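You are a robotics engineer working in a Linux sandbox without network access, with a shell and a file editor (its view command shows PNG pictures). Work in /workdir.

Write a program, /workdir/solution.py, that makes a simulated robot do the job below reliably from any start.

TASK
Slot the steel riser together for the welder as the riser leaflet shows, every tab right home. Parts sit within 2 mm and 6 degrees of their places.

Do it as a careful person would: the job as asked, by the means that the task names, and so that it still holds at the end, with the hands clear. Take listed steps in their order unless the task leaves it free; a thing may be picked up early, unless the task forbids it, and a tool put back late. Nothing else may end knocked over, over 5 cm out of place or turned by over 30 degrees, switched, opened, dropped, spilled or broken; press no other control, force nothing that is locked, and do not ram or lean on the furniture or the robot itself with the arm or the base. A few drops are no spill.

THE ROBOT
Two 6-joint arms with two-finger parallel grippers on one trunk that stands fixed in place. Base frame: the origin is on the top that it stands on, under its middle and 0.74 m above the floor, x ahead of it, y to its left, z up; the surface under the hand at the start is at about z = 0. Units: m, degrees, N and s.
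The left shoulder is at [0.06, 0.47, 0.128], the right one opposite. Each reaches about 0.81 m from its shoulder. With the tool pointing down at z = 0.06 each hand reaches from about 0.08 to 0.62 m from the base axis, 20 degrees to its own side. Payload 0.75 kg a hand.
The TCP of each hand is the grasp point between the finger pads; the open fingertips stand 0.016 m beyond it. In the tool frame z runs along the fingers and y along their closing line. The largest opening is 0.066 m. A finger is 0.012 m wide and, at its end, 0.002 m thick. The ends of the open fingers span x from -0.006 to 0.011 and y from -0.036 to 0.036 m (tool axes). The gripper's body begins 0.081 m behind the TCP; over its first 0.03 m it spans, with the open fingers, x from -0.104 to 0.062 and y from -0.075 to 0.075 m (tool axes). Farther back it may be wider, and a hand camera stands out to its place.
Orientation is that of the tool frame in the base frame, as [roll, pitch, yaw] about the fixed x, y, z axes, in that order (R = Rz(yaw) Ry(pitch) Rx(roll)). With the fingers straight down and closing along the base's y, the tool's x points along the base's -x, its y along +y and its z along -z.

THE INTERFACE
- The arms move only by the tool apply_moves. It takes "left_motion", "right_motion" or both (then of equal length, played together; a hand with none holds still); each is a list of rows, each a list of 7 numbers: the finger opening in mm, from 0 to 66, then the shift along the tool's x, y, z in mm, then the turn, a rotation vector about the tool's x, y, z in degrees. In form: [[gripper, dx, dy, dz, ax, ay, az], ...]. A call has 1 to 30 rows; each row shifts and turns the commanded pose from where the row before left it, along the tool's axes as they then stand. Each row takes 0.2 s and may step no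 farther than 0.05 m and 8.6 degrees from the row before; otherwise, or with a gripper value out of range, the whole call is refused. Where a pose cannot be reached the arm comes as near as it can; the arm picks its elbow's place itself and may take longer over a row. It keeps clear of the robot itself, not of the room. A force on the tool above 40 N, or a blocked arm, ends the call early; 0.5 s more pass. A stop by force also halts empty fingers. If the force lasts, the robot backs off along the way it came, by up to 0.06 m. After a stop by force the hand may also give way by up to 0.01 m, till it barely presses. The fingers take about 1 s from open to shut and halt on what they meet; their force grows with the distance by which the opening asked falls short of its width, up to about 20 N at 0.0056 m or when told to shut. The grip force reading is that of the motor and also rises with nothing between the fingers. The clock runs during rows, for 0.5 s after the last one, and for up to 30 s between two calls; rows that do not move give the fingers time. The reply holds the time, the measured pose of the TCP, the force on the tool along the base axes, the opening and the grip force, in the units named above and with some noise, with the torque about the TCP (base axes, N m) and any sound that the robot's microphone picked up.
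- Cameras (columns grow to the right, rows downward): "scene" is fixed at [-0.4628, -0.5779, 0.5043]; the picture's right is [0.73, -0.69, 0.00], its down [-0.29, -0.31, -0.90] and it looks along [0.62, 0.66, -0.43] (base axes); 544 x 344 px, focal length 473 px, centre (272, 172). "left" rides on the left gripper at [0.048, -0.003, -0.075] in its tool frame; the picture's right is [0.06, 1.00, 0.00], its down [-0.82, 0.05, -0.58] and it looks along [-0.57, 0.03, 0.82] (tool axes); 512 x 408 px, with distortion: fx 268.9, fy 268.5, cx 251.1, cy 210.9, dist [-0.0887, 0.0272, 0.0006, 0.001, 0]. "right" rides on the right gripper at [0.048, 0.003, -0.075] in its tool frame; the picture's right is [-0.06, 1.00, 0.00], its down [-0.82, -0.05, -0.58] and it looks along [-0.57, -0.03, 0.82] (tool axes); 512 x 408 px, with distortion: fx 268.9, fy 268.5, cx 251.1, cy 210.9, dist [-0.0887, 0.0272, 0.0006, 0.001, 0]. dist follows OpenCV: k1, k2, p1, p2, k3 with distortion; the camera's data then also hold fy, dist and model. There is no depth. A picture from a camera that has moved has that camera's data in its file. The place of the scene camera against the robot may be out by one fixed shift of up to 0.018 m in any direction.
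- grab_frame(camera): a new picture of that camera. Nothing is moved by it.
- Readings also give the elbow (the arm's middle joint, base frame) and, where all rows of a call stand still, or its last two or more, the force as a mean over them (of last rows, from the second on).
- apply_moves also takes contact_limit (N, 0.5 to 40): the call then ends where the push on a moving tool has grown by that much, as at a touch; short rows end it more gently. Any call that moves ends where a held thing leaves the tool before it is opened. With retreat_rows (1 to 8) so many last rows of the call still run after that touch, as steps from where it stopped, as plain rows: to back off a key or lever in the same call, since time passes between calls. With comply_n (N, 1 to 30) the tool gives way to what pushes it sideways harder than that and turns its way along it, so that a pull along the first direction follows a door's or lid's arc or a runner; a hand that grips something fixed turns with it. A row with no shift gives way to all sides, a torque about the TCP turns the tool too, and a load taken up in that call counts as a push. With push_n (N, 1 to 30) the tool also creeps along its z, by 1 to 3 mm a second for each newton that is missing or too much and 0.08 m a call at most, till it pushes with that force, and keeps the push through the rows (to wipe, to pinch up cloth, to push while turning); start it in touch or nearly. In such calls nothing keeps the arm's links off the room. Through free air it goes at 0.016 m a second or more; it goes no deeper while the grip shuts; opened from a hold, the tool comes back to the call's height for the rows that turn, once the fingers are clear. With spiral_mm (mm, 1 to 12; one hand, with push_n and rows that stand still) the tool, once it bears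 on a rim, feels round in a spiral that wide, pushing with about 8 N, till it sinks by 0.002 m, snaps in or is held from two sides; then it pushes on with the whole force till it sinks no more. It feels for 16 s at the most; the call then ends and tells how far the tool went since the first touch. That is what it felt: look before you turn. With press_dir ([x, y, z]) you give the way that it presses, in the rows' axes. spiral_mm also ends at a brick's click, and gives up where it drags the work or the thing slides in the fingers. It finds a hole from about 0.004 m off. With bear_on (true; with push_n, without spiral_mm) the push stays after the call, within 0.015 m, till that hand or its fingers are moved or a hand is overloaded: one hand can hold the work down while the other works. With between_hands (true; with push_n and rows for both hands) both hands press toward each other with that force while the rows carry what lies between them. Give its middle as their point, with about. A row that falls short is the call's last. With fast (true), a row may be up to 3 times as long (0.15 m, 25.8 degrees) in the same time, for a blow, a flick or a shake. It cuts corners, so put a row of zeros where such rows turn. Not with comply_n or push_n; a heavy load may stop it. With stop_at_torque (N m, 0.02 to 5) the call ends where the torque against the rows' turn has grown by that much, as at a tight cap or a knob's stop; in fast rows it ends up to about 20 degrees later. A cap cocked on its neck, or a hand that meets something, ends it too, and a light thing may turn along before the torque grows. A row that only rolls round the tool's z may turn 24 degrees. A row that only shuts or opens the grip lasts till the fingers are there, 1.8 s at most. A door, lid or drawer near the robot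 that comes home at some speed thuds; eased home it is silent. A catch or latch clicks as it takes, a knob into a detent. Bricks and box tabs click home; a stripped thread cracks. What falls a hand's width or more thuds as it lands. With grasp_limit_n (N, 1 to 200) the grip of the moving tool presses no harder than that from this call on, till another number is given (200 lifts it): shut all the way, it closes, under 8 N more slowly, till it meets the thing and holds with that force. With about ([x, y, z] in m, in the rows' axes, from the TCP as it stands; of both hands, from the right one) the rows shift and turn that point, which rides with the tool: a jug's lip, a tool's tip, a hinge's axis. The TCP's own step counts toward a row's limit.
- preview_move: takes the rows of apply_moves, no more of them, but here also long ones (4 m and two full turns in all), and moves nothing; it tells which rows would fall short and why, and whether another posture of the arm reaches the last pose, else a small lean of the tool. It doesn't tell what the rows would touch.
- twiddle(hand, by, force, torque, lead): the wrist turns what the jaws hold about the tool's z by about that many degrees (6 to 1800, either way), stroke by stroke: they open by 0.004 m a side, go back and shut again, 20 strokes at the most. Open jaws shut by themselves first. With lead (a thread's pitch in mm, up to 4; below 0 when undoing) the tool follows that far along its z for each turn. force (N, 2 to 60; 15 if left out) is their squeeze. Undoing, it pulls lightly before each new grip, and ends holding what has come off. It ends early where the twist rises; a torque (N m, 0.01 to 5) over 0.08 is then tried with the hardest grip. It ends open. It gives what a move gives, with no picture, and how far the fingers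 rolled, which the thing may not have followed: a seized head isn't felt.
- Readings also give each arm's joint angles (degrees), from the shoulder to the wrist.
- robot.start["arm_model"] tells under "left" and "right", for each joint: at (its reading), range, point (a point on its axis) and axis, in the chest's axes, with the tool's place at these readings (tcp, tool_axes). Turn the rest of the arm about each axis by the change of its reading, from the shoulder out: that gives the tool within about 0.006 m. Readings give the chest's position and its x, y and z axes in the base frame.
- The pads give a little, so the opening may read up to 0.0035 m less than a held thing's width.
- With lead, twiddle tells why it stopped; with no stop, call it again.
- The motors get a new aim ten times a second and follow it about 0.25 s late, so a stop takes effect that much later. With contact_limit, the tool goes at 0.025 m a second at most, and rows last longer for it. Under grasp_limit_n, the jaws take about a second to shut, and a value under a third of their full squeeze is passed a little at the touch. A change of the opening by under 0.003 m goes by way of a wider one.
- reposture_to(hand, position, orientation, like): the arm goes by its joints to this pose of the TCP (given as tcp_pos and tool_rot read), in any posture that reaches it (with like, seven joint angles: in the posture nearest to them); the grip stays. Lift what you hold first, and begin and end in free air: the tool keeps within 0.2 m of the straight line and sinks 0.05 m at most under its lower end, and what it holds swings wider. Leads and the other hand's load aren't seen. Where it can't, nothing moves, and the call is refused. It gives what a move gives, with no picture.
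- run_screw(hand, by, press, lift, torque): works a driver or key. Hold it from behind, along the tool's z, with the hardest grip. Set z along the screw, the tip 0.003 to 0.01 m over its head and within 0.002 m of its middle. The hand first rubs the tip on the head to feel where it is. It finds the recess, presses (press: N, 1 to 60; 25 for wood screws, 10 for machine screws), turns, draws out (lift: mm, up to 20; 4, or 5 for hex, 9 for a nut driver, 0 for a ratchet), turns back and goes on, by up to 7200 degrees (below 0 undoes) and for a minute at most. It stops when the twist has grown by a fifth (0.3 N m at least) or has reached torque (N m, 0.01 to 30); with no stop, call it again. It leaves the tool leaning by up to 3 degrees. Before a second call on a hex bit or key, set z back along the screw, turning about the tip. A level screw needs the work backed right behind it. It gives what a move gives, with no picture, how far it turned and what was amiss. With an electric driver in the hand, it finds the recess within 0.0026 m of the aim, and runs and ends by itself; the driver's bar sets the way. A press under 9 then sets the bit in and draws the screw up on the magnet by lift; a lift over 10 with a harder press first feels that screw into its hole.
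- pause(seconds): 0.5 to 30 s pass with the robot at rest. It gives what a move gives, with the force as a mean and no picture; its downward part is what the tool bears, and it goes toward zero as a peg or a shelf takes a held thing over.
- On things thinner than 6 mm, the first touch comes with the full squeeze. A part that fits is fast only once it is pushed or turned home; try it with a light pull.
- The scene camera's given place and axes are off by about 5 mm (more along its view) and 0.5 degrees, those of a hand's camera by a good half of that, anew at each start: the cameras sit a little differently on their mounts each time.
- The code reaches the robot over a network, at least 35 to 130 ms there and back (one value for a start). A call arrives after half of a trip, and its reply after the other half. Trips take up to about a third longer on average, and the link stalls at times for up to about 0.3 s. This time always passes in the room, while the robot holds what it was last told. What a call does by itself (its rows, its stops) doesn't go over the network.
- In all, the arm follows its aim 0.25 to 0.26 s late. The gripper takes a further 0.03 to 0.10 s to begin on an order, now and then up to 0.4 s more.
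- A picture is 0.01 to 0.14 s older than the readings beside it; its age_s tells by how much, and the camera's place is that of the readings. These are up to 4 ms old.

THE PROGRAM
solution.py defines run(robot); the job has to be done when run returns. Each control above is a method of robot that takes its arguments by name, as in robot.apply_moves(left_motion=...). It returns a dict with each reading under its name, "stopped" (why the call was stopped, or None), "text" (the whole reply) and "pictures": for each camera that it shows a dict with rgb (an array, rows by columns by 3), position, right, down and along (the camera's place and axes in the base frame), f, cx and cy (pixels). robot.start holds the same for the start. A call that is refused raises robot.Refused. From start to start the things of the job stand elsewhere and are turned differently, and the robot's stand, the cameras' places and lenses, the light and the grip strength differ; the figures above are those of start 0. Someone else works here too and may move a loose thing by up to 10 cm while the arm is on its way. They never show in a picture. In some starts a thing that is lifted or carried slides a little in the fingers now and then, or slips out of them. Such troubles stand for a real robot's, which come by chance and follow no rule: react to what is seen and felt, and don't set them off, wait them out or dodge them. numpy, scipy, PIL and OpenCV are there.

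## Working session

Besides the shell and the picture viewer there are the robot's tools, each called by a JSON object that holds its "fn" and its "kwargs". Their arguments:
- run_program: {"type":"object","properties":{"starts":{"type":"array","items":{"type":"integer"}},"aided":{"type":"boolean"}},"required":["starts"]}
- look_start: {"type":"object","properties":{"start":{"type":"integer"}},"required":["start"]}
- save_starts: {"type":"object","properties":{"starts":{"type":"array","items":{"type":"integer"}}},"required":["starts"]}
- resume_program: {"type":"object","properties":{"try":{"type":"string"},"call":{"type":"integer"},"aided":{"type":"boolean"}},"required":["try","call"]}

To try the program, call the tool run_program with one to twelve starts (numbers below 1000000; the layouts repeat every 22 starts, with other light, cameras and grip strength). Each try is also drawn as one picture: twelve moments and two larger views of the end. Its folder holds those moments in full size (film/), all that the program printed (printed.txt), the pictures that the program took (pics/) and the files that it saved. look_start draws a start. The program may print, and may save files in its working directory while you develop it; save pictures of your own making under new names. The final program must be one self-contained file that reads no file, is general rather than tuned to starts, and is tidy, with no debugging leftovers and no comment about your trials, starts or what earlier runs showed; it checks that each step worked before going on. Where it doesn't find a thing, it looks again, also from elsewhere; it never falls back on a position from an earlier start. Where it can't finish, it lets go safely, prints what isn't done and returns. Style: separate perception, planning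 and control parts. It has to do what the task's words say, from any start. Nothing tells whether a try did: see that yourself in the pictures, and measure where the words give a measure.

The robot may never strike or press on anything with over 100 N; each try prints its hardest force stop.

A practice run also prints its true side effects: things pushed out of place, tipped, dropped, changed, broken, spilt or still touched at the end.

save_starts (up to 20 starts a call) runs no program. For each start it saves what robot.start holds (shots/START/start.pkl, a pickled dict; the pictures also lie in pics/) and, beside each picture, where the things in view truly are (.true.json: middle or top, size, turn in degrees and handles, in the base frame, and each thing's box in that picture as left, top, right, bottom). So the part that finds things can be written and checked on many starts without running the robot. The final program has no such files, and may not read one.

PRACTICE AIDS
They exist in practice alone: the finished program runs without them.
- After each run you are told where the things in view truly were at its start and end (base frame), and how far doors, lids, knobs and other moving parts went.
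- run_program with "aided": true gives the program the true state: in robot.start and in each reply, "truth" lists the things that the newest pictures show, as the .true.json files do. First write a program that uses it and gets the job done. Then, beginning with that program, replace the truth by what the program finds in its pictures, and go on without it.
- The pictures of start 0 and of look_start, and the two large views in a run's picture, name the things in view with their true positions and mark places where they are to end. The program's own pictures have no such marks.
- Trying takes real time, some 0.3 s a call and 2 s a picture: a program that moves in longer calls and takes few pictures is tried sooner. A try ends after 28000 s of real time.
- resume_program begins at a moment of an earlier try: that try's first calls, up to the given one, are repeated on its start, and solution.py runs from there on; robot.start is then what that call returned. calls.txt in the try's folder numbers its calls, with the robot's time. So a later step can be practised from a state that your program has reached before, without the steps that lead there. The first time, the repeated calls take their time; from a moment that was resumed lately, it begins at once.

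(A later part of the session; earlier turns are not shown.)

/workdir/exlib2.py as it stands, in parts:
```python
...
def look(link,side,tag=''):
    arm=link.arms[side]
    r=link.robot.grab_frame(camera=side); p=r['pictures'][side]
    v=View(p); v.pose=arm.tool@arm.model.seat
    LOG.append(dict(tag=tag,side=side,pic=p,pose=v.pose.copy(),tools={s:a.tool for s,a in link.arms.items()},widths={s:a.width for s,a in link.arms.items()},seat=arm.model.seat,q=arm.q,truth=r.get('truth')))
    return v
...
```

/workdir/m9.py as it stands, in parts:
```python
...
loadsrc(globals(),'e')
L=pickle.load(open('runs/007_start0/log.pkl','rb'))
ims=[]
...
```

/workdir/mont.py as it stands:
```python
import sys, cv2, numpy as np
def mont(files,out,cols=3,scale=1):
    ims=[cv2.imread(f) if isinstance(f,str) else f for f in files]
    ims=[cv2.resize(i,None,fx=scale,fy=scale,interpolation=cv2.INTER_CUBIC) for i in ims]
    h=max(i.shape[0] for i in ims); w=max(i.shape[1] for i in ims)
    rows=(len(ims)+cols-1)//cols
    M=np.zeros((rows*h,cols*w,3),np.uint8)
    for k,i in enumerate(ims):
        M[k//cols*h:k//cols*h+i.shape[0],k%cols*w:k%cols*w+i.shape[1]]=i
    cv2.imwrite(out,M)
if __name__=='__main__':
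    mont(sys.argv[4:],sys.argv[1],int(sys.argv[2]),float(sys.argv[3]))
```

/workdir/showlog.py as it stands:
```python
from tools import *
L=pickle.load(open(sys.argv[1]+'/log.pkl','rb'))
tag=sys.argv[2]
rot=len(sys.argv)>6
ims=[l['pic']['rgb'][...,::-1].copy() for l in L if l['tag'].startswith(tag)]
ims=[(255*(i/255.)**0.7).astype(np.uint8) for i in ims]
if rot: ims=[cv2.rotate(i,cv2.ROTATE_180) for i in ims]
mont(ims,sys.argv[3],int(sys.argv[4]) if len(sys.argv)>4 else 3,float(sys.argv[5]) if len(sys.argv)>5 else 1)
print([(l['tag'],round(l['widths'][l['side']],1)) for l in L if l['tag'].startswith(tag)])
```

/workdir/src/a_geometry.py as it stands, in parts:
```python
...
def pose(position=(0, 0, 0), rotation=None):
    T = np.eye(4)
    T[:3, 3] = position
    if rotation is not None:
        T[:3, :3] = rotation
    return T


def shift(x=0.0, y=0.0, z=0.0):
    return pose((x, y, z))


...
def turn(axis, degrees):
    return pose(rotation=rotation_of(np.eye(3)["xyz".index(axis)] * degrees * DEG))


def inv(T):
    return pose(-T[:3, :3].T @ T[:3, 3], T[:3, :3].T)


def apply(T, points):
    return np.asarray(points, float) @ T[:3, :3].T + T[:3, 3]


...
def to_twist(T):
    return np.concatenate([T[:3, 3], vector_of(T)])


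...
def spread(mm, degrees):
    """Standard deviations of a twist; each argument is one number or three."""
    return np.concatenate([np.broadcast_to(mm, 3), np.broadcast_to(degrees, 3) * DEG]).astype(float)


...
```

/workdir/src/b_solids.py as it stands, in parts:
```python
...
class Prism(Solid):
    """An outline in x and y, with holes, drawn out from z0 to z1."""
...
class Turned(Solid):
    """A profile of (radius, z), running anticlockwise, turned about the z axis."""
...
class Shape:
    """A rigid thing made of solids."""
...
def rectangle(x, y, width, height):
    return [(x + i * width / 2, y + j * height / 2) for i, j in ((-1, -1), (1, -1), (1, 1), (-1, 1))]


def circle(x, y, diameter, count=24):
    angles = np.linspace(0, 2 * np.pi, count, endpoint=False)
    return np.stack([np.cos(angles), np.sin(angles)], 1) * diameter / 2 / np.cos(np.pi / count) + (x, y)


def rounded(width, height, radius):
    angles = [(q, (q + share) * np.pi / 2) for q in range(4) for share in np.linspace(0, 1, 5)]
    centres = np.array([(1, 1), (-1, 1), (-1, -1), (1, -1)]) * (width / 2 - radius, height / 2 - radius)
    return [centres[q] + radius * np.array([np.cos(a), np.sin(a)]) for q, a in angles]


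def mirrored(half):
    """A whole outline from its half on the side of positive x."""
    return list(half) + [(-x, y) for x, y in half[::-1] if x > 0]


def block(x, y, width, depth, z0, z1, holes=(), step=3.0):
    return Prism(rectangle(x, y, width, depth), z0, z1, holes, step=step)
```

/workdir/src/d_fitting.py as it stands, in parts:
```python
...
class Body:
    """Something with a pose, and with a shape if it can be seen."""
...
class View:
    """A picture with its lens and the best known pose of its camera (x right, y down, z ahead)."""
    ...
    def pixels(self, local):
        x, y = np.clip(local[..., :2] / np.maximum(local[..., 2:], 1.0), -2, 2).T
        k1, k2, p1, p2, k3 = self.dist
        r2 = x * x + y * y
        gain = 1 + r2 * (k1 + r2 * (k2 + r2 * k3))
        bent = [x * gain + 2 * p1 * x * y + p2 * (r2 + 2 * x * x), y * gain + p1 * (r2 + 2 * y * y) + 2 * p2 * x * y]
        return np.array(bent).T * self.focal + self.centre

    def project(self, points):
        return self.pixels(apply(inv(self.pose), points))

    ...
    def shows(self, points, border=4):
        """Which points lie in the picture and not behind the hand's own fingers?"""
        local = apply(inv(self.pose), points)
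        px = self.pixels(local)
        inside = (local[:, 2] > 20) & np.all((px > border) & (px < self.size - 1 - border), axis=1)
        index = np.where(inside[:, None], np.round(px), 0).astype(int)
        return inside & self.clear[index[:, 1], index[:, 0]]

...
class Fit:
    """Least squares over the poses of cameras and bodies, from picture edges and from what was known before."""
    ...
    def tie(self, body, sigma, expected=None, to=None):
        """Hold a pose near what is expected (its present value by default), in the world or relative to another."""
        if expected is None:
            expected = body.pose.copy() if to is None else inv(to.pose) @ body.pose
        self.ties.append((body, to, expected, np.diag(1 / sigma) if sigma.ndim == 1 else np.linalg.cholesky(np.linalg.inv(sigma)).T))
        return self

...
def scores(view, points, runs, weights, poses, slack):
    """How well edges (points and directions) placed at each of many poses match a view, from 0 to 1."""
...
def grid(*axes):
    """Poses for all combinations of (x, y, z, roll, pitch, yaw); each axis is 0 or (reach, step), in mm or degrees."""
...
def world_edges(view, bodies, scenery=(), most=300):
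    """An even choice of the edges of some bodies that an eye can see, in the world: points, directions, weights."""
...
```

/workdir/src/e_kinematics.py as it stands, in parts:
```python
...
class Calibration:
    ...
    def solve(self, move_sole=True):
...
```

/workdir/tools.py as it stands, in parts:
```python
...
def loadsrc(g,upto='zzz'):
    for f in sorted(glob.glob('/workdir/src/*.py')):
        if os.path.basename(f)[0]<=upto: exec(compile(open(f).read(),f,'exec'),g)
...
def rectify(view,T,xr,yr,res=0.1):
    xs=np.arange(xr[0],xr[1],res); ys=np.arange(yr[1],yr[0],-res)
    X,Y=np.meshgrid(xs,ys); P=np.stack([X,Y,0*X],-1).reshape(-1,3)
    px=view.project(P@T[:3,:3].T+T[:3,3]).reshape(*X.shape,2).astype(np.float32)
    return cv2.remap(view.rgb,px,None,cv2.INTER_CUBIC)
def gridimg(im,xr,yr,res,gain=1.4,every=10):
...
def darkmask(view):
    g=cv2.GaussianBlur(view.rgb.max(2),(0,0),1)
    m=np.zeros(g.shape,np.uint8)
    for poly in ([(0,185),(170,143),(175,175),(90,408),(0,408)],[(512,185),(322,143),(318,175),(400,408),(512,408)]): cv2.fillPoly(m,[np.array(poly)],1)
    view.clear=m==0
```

View /workdir/v/a.png

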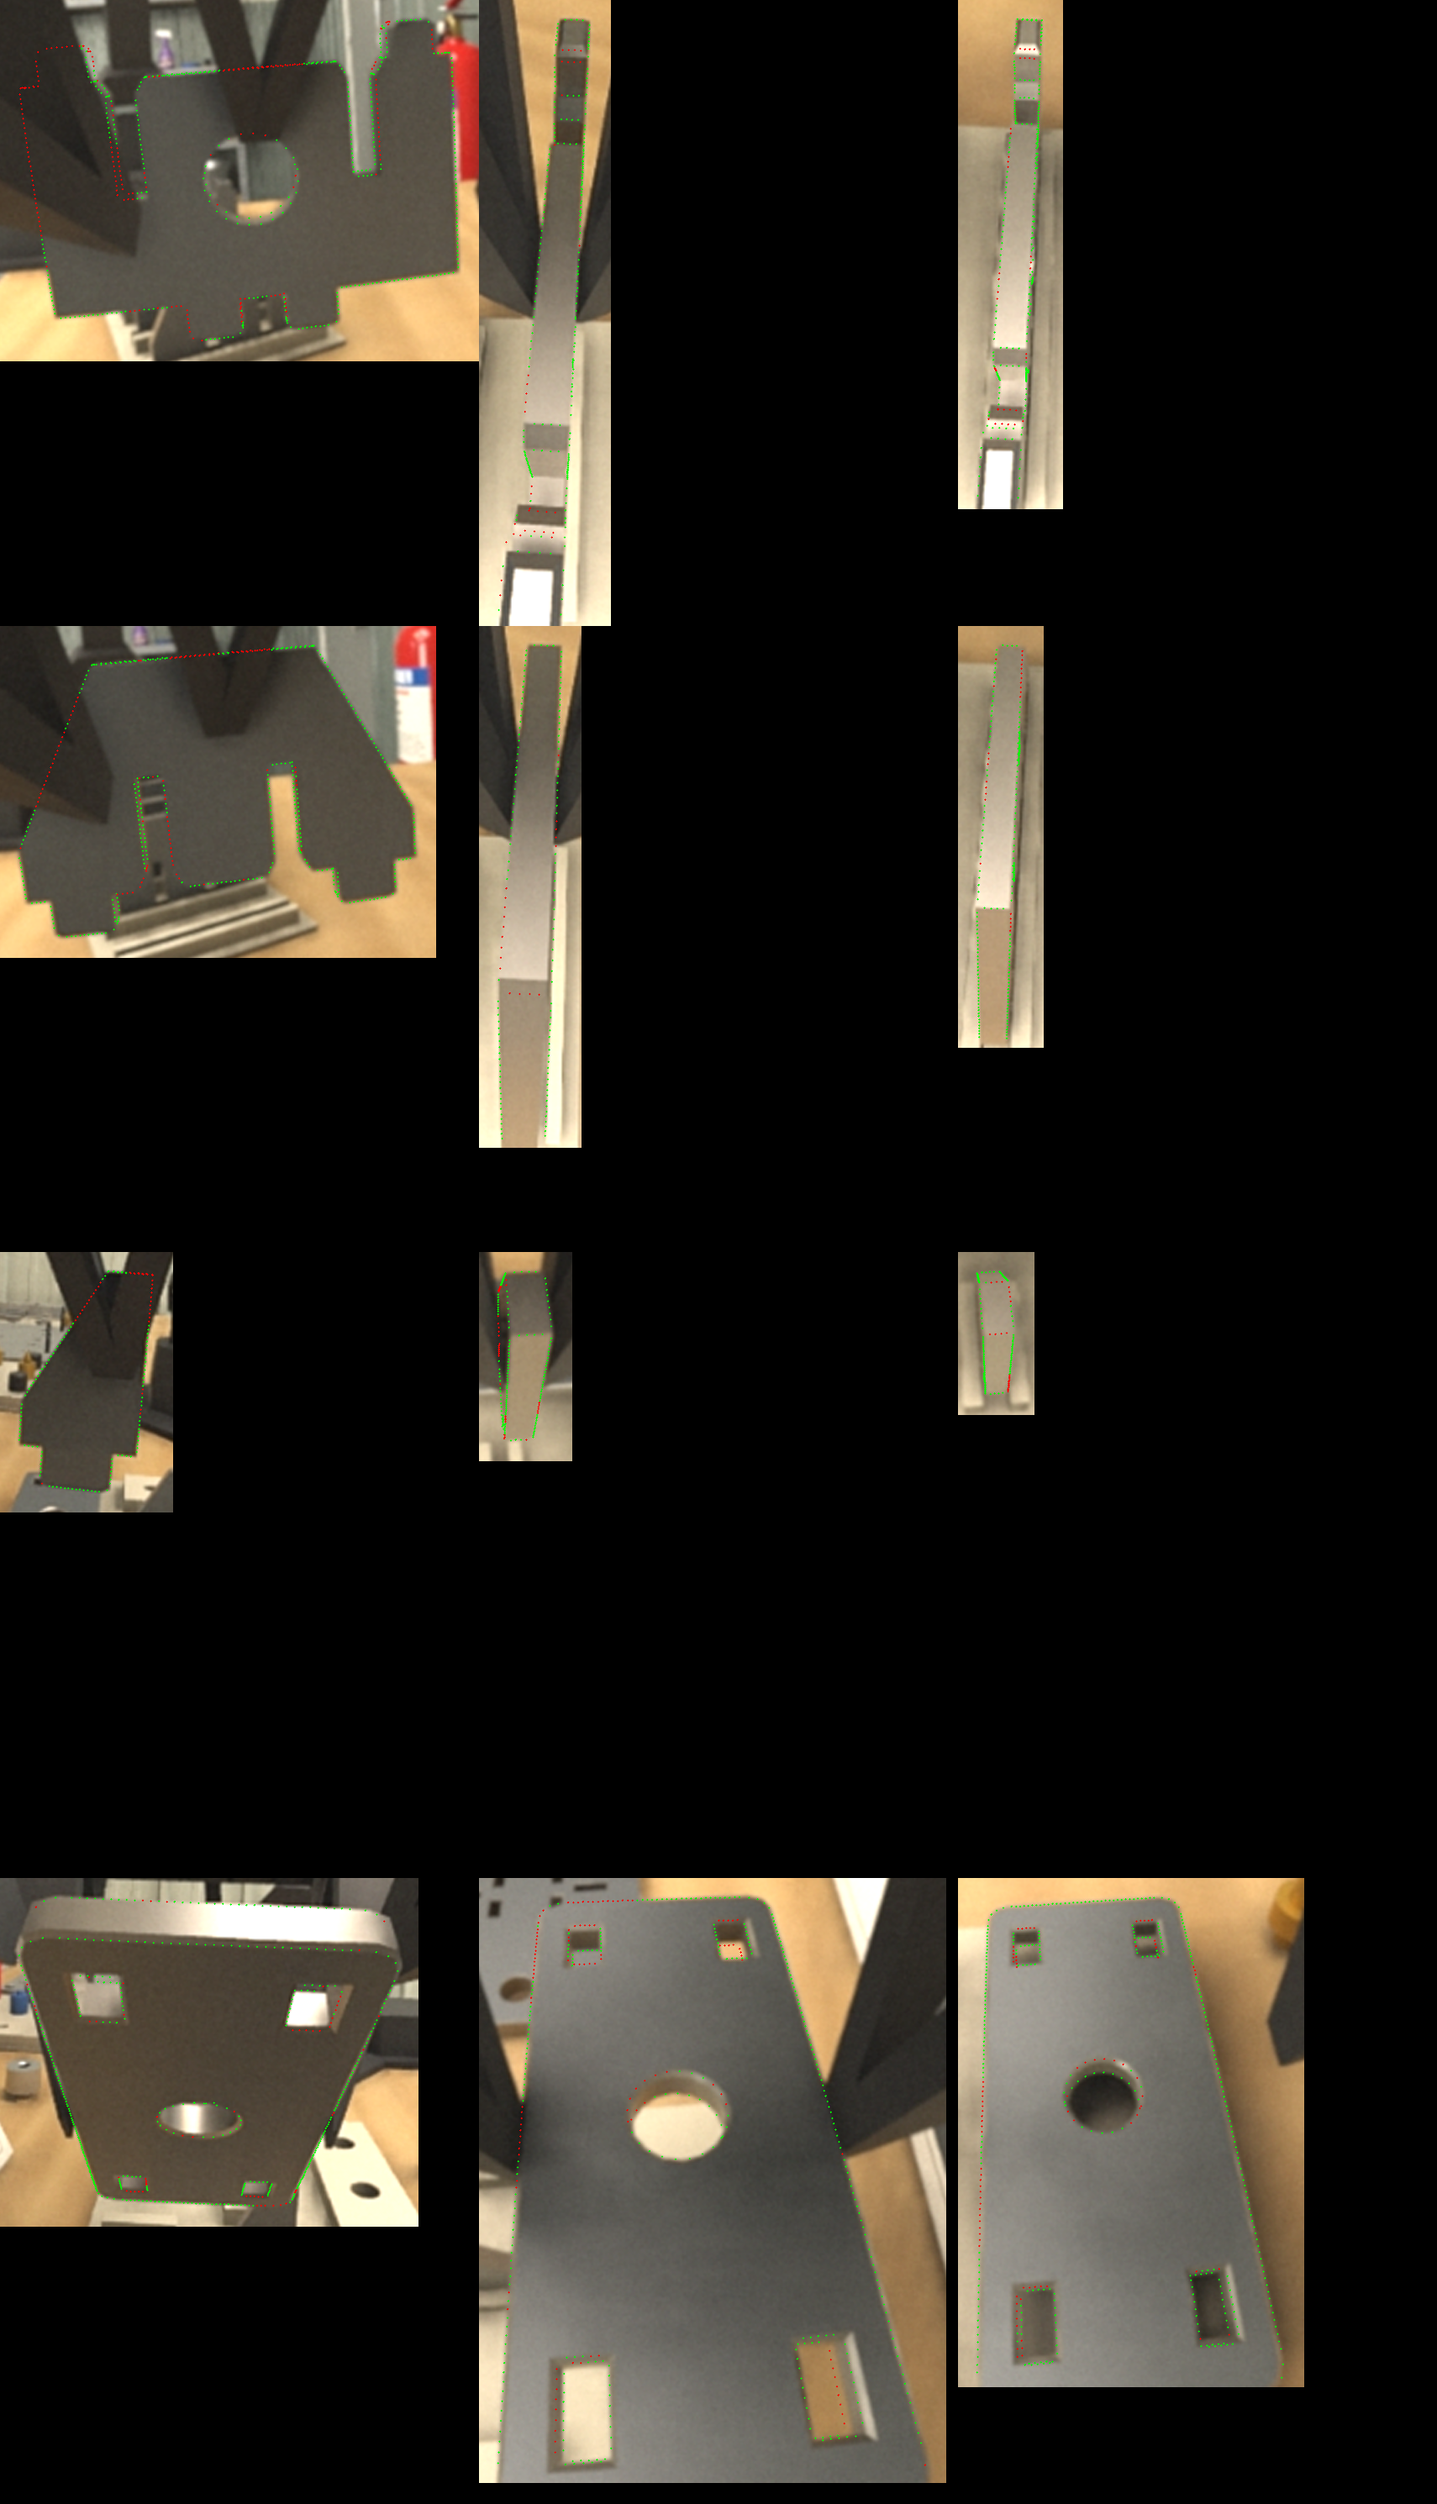

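```bash
cd /workdir; cat > m12.py <<'E'
from tools import *
loadsrc(globals(),'e')
L=pickle.load(open('runs/011_start0/log.pkl','rb'))
def get(tag,k=0):
    l=[l for l in L if l['tag']==tag][k]; v=View(l['pic']); v.pose=l['pose']; return l,v
sh=Shape(Prism(rounded(120,56,5.5),0,8,[circle(0,0,17.2)],step=1.2))
ims=[]
for tag,k,z,lev in(('top_own',0,16,8),('top_near',0,51,8),('top_show',2,16,0)):
    l,v=get(tag,k)
    b=Body('t',sh,l['tools']['right']@shift(3,0,z)@turn('y',180))
    pts,al,w=world_edges(v,[b],most=200)
    G=b.pose@grid((6,1),(6,1),(3,1),0,0,(2,1))@inv(b.pose)
    b.pose=G[scores(v,pts,al,w,G,2).argmax()]@b.pose
    Fit([b]).look(v,[b]).tie(b,spread(1,1)).solve((3,2,2))
    xr,yr=(-65,65),(-32,32)
    ims.append(gridimg(rectify(v,b.pose@shift(0,0,lev),xr,yr,0.2),xr,yr,0.2,1.7))
mont(ims,'v/a.png',2,1)
ims=[cv2.rotate((255*(l['pic']['rgb'][:330,:,::-1]/255.)**0.8).astype(np.uint8),cv2.ROTATE_180) for l in L if l['tag'] in('cheek_above','gusset_above','top_above','web_above')]
mont(ims,'v/b.png',2,1.2)
E
python m12.py
```

```text
(no output)
```

View /workdir/v/a.png

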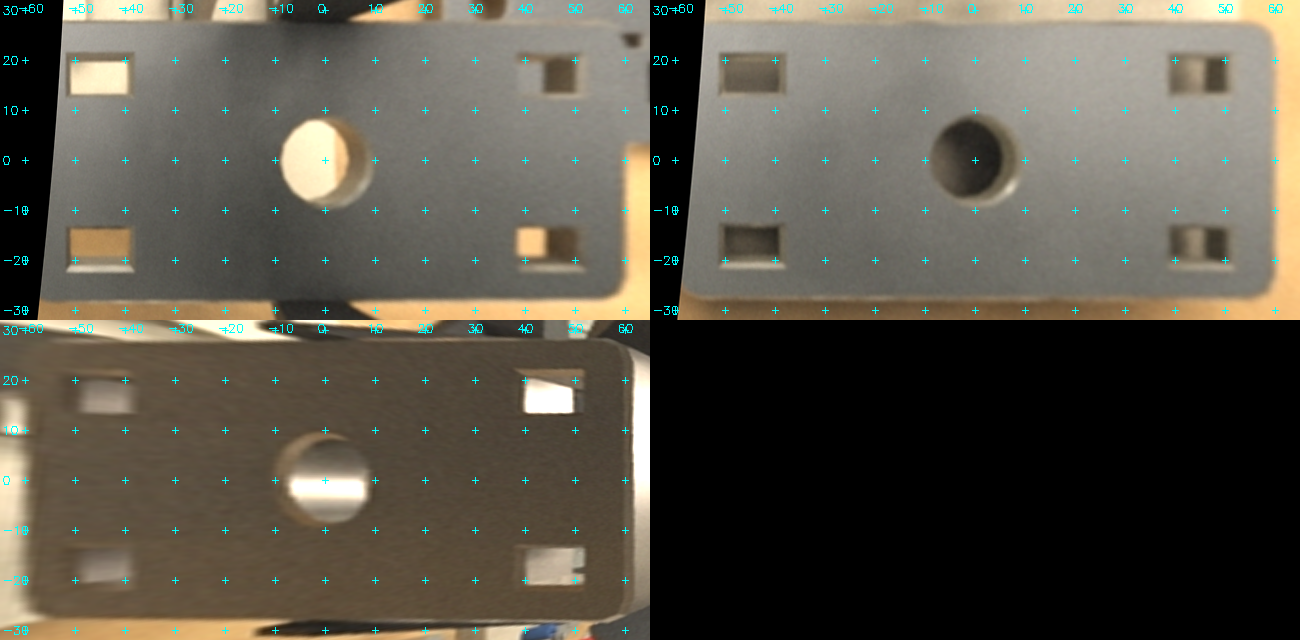

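View /workdir/v/b.png

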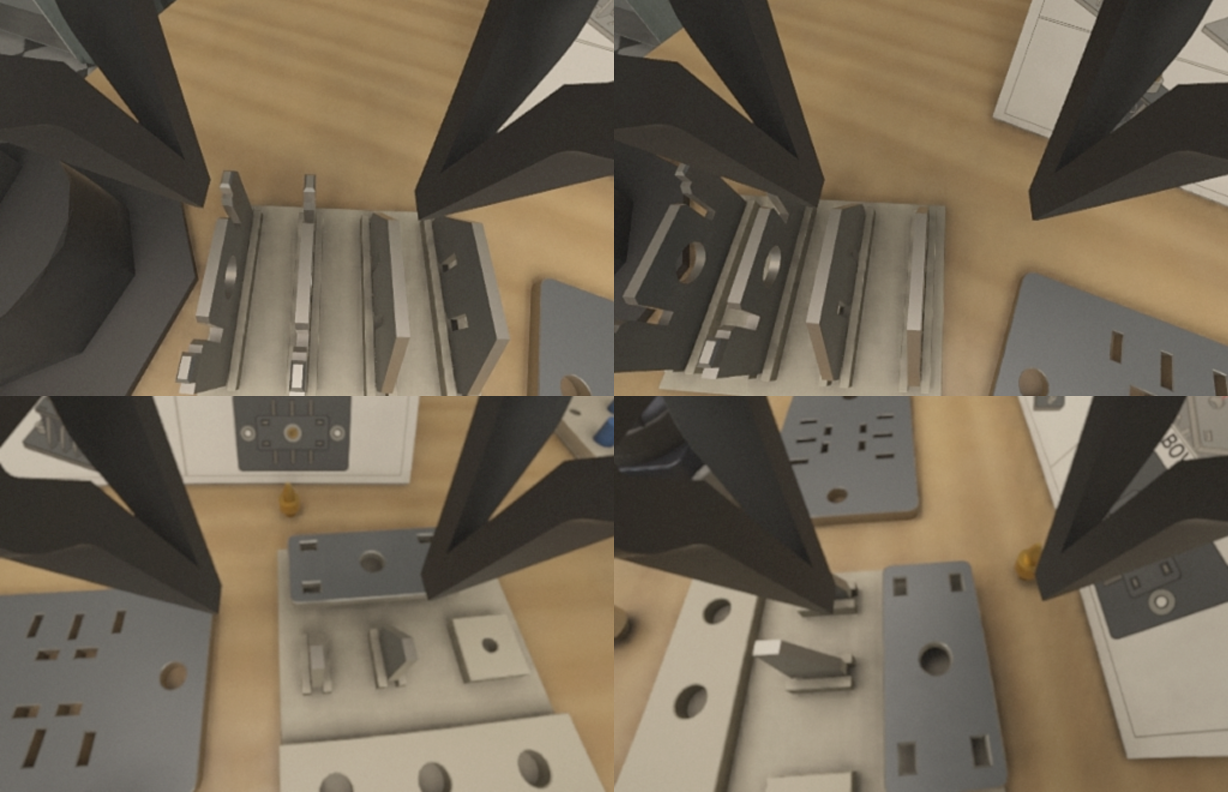

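```bash
cd /workdir; cat > m13.py <<'E'
from tools import *
loadsrc(globals(),'e')
L=pickle.load(open('runs/011_start0/log.pkl','rb'))
def get(tag,k=0):
    l=[l for l in L if l['tag']==tag][k]; v=View(l['pic']); v.pose=l['pose']; darkmask(v); return l,v
W=pose((128.76,51.44,0))@turn('z',0.9)@shift(-130,-50,0)
ims=[]
for tags,sh,T,lev in((('web_own','cheek_above'),Shape(block(0,0,170,130,0,5)),shift(130,271,0)@turn('z',-70),16),(('gusset_own','top_above','top_show','bush_show'),Shape(block(0,0,170,190,0,5)),shift(130,-175,0)@turn('z',-90),17)):
  for tag in tags:
    l,v=get(tag)
    b=Body('t',sh,W@T)
    pts,al,w=world_edges(v,[b],most=200)
    G=b.pose@grid((6,1),(6,1),0,0,0,(2,1))@inv(b.pose)
    b.pose=G[scores(v,pts,al,w,G,2).argmax()]@b.pose
    Fit([b]).look(v,[b]).tie(b,spread((3,3,.5),(.2,.2,2))).solve((3,2,2)); print(to_twist(inv(W@T)@b.pose)/spread(1,1))
    xr,yr=(-95,95),(-100,100)
    ims.append(gridimg(rectify(v,b.pose@shift(0,0,lev),xr,yr,0.36),xr,yr,0.36,1.1,20))
mont(ims,'v/a.png',3,1)
E
python m13.py
```

```text
[-0.66 -0.15 -0.1   0.05 -0.02 -0.41]
[-2.19 -0.5   0.45  0.01 -0.03 -0.19]
[ 0.82  2.41 -0.05 -0.04  0.01 -0.37]
[-1.48 -6.79 -0.57  0.1  -0.01  0.13]
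[-0.73 -1.42  0.96 -0.15  0.11 -0.05]
[-1.12 -0.89  0.24 -0.14  0.3   0.11]
```

View /workdir/v/a.png

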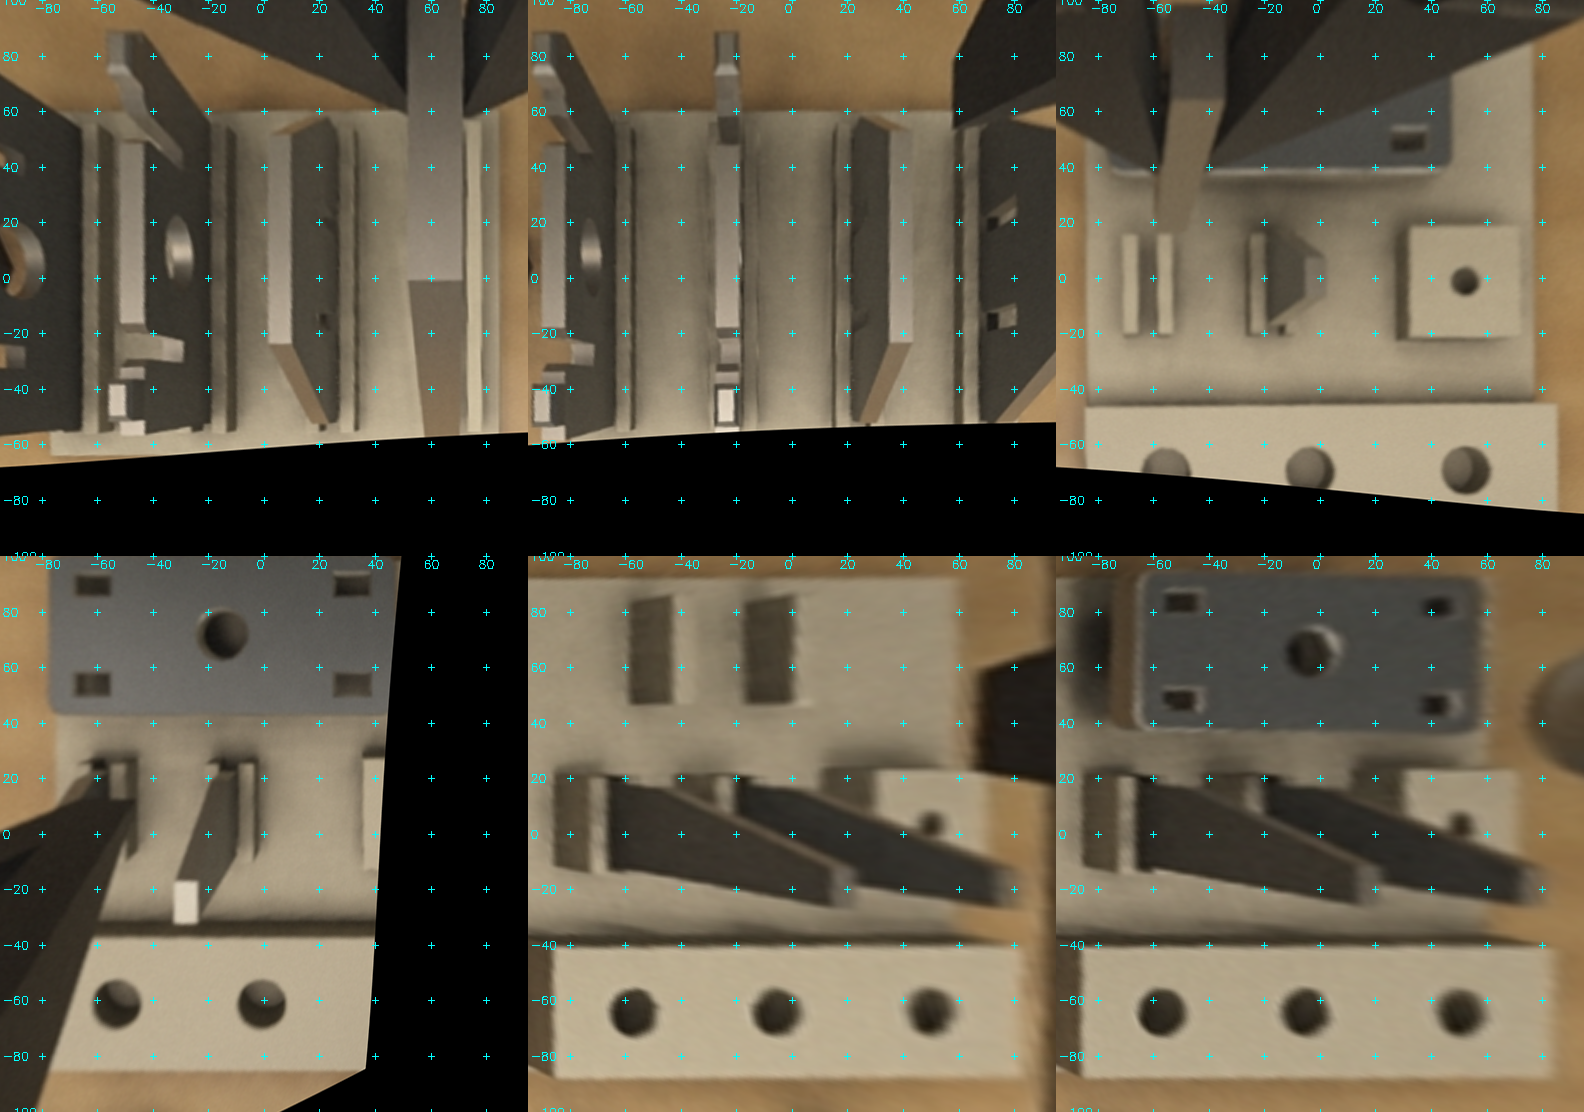

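```bash
cd /workdir; cat > m14.py <<'E'
from tools import *
loadsrc(globals(),'e')
L=pickle.load(open('runs/011_start0/log.pkl','rb'))+pickle.load(open('runs/007_start0/log.pkl','rb'))
xs,ys,zs=np.arange(-50,55,1.),np.arange(-6,50,1.),np.arange(-85,22,1.)
G=np.stack(np.meshgrid(xs,ys,zs,indexing='ij'),-1).reshape(-1,3)
out=[]
for sg in(1,-1):
    votes=np.zeros(len(G))
    for l in L:
        if not(l['tag'].endswith(('show','own')) or l['tag'] in('fing','other')): continue
        v=View(l['pic']); v.pose=l['pose']
        br=cv2.erode((v.smooth.mean(2)>100).astype(np.uint8),np.ones((3,3),np.uint8))>0
        for side in('left','right'):
            if side!=l['side'] and l['tag'] not in('other',) and not l['tag'].endswith('show'): continue
            if side==l['side'] and l['tag'] not in('fing',) and not l['tag'].endswith('own'): continue
            P=G*(1,sg,1)+(0,sg*l['widths'][side]/2,0)
            W=apply(l['tools'][side],P); ok=v.shows(W); px=np.round(v.project(W[ok])).astype(int)
            votes[ok]+=br[px[:,1],px[:,0]]
    V=(votes<1).reshape(len(xs),len(ys),len(zs))
    for z in(14,8,0,-10,-20,-30,-40,-50,-60):
        s=V[:,:,list(zs).index(z)]
        im=cv2.resize((s.T[::-1]*200+30).astype(np.uint8),None,fx=2.5,fy=2.5,interpolation=cv2.INTER_NEAREST)
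        im=cv2.cvtColor(im,cv2.COLOR_GRAY2BGR)
        for x in range(-40,50,10):
            for y in range(0,50,10): cv2.circle(im,(int((x+50.5)*2.5),int((49.5-y)*2.5)),2 if x==0 or y==0 else 1,(0,0,255),-1)
        cv2.putText(im,f'{sg} z={z}',(3,12),0,0.4,(0,255,255)); out.append(im)
mont(out,'v/a.png',5,1)
E
python m14.py; python showlog.py runs/007_start0 other v/b.png 4 0.7 r
```

```text
[('other', 66.1), ('other', 66.1), ('other', 63.8), ('other', 66.1), ('other', 65.0)]
```

View /workdir/v/a.png

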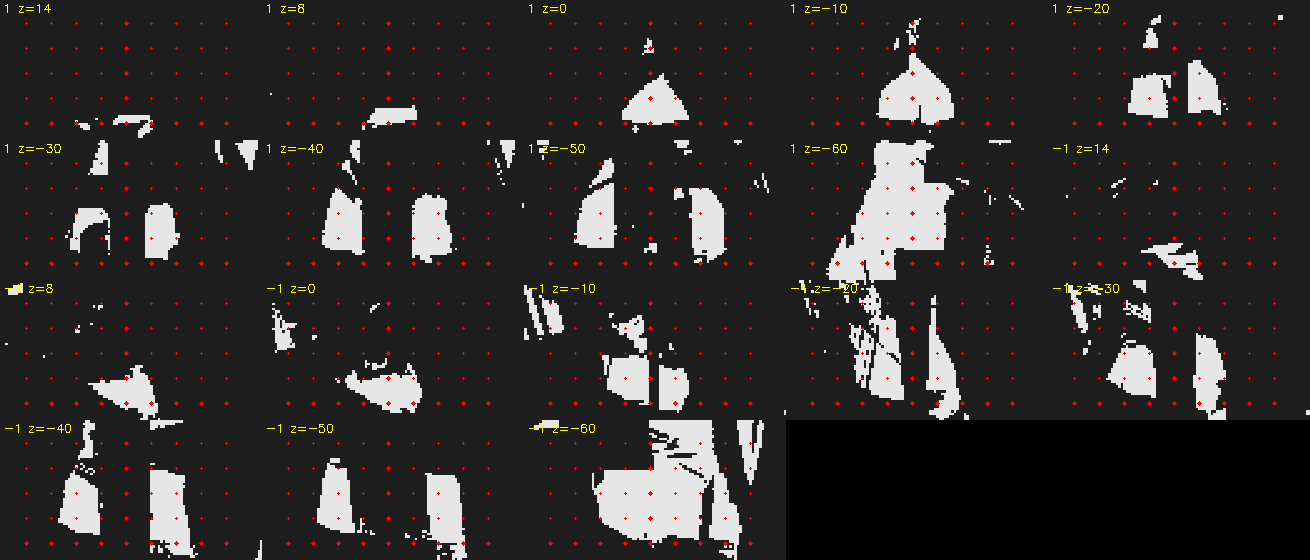

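View /workdir/v/b.png

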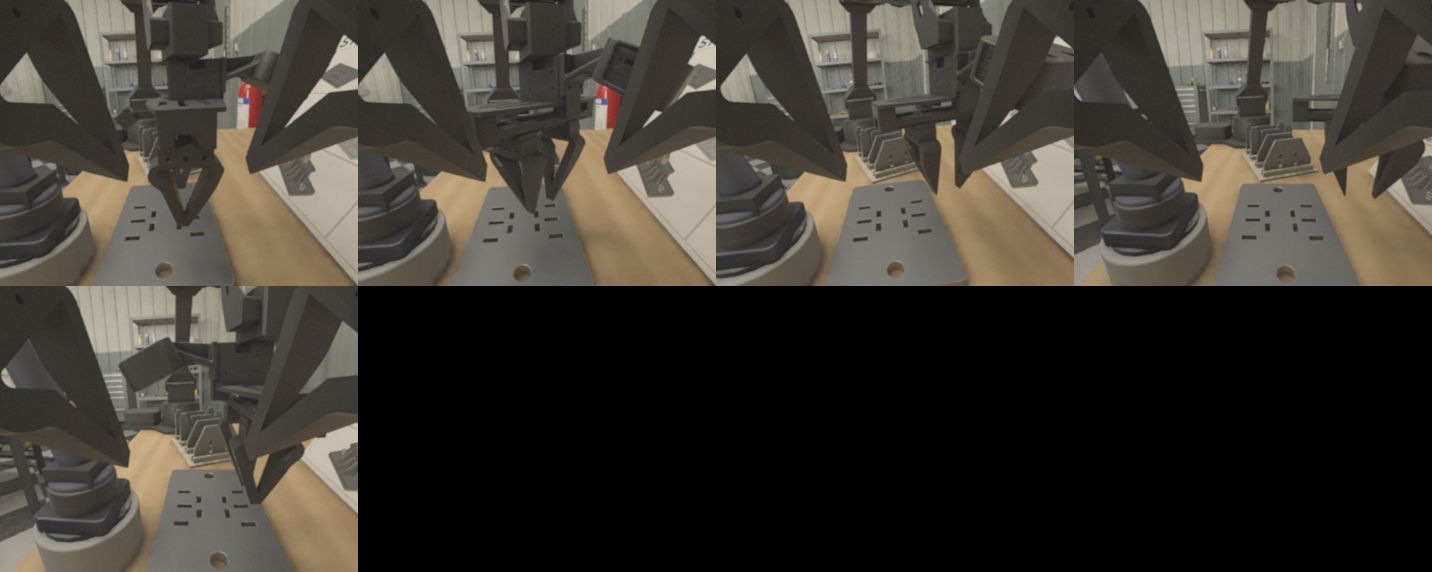

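```bash
cd /workdir; cat > src/c_parts.py <<'E'
# ======================================================================================
# The kit, as drawn on the leaflet and measured on the parts. A part's origin is the middle
# of the face or shoulder that it sits on; flat parts stand in their own x-z plane.
# ======================================================================================


def plate(outline, holes=()):
    return Shape(Prism(outline, -3, 3, holes, turn("x", 90), 1.6))


def tab(x, width):
    half = [(width / 2, 0), (width / 2, -9.2), (width / 2 - 1.3, -10.5)]
    return [(x - u, z) for u, z in half] + [(x + u, z) for u, z in half[::-1]]


def collar(bore, spigot, radius, height):
    return Shape(Turned([(bore, -spigot), (6.5, -spigot), (8, 1.5 - spigot), (8, 0), (radius, 0), (radius, height),
                         (bore + 1, height), (bore, height - 1)]))


SOLE = Shape(Prism(rounded(190, 128, 8), -12, 0, outline_step=4, holes=[
    *(rectangle(x, y, 15.3, 7.3) for x in (-13, 13) for y in (-17, 17)),
    *(rectangle(0, y, 7.3, 19.3) for y in (-36, 36)),
    *(rectangle(x, y, 7.3, 17.3) for x in (-30, 30) for y in (-38, 38)),
    *(circle(x, 0, 17.2) for x in (-74, 74))]))
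SOLE_TOP = 12.0

BUSH = collar(5.1, 10, 13, 12)
BOSS = collar(4.9, 8, 15, 20)
PILOT = Shape(Turned([(0, -11), (3.4, -11), (4.5, -9.9), (4.5, 0), (9, 0), (9, 10), (5, 10), (5, 18.5), (1.3, 28), (0, 28)], step=1.2))
GUSSET = plate([(-15, 0), *tab(0, 18), (15, 0), (15, 12), (-4.5, 46), (-15, 46)])
CHEEK = plate(mirrored([*tab(13, 14), (54, 0), (54, 60), (50, 60), (50, 67.5), (48.7, 69), (41.3, 69), (40, 67.5), (40, 60),
                        (36.1, 60), (33.6, 56), (33.6, 30), (26.4, 30), (26.4, 56), (23.9, 60)]), [circle(0, 32, 24)])
WEB = plate(mirrored([(10.9, 0), (13.4, 5), (13.4, 30.5), (20.6, 30.5), (20.6, 5), (23.1, 0), *tab(38, 16), (52, 0), (52, 14), (28, 60)]))
TOP = Shape(Prism(rounded(120, 56, 5.5), 0, 8, outline_step=2.5, holes=[
    circle(0, 0, 18), *(rectangle(x, y, 12.6, 8.2) for x in (-45, 45) for y in (-17.4, 17.4))]))

PLATE_RACK = Shape(block(0, 0, 170, 130, 0, 5), *(block(x + side, 0, 5, 110, 5, 16, step=7) for x in (-69, -23, 23, 69) for side in (-6.2, 6.2)))
BUSH_RACK = Shape(block(0, 0, 170, 190, 0, 5), block(0, -66, 170, 48, 5, 17, [circle(x, -66, 17.2, 16) for x in (-56, -4, 52)]),
                  block(52, 2, 40, 40, 5, 17, [circle(52, 2, 10, 12)]), *(block(x, 66, 8, 40, 5, 17, step=6) for x in (-38, 6)),
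                  *(block(x + side, 2, 5, 36, 5, 16, step=6) for x in (-62, -16) for side in (-6.2, 6.2)))
LEAFLET = Shape(Prism(rectangle(0, 148, 420, 296), -3, 0, frame=turn("x", 63), step=10))

# ======================================================================================
# The hand, in the tool frame.
# ======================================================================================

OPEN = 66.0
FINGERTIP = 16.0
PAD_MIDDLE = 3.0
FINGER_SECTIONS = ((FINGERTIP, -4.5, 10.5, 0, 2.5), (0, -11, 13, 0, 10.5), (-40, -27, 28, 2, 28), (-60, -33, 35, 3, 32))


def box_corners(x, y, z):
    return np.array(list(itertools.product(x, y, z)), float)


def finger_corners(opening):
    one = np.concatenate([box_corners((x0, x1), (opening / 2 + y0, opening / 2 + y1), (z,)) for z, x0, x1, y0, y1 in FINGER_SECTIONS])
    return [one, one * (1, -1, 1)]


def hand_corners(opening):
    """The corners of the convex pieces of a hand: fingers, carriages, rail, camera, bracket and wrist."""
    return finger_corners(opening) + [
        box_corners((-33, 35), (-opening / 2 - 36, opening / 2 + 36), (-81, -58)), box_corners((-36, 38), (-75, 75), (-111, -81)),
        box_corners((35, 64), (-24, 24), (-115, -68)), box_corners((-104, -30), (-26, 26), (-150, -85)),
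        box_corners((-40, 40), (-40, 40), (-225, -111))]


E
cat > m15.py <<'E'
from tools import *
loadsrc(globals(),'e')
L=pickle.load(open('runs/011_start0/log.pkl','rb'))
def outline(v,T,corners):
    a,b=np.triu_indices(len(corners),1); t=np.linspace(0,1,12)[:,None,None]
    p=apply(inv(v.pose)@T,(corners[a]*t+corners[b]*(1-t)).reshape(-1,3)); p=p[(p[:,2]>5)&(np.abs(p[:,:2]).max(1)<1.6*p[:,2])]
    return cv2.convexHull(np.round(v.pixels(p)).astype(np.int32)) if len(p)>2 else None
ims=[]
for tag,k in(('cheek_near',0),('cheek_own',0),('bush_own',0),('gusset_show',0),('boss_show',2),('web_show',0)):
    l=[l for l in L if l['tag']==tag][k]; v=View(l['pic']); v.pose=l['pose']
    im=(255*(v.rgb[...,::-1]/255)**0.6).astype(np.uint8).copy()
    for side in('left','right'):
        for c in (finger_corners if side==l['side'] else hand_corners)(l['widths'][side]):
            o=outline(v,l['tools'][side],c)
            if o is not None: cv2.polylines(im,[o],True,(0,255,0) if side==l['side'] else (0,0,255))
    ims.append(cv2.rotate(im,cv2.ROTATE_180))
mont(ims,'v/a.png',3,1)
E
python m15.py
```

```text
(no output)
```

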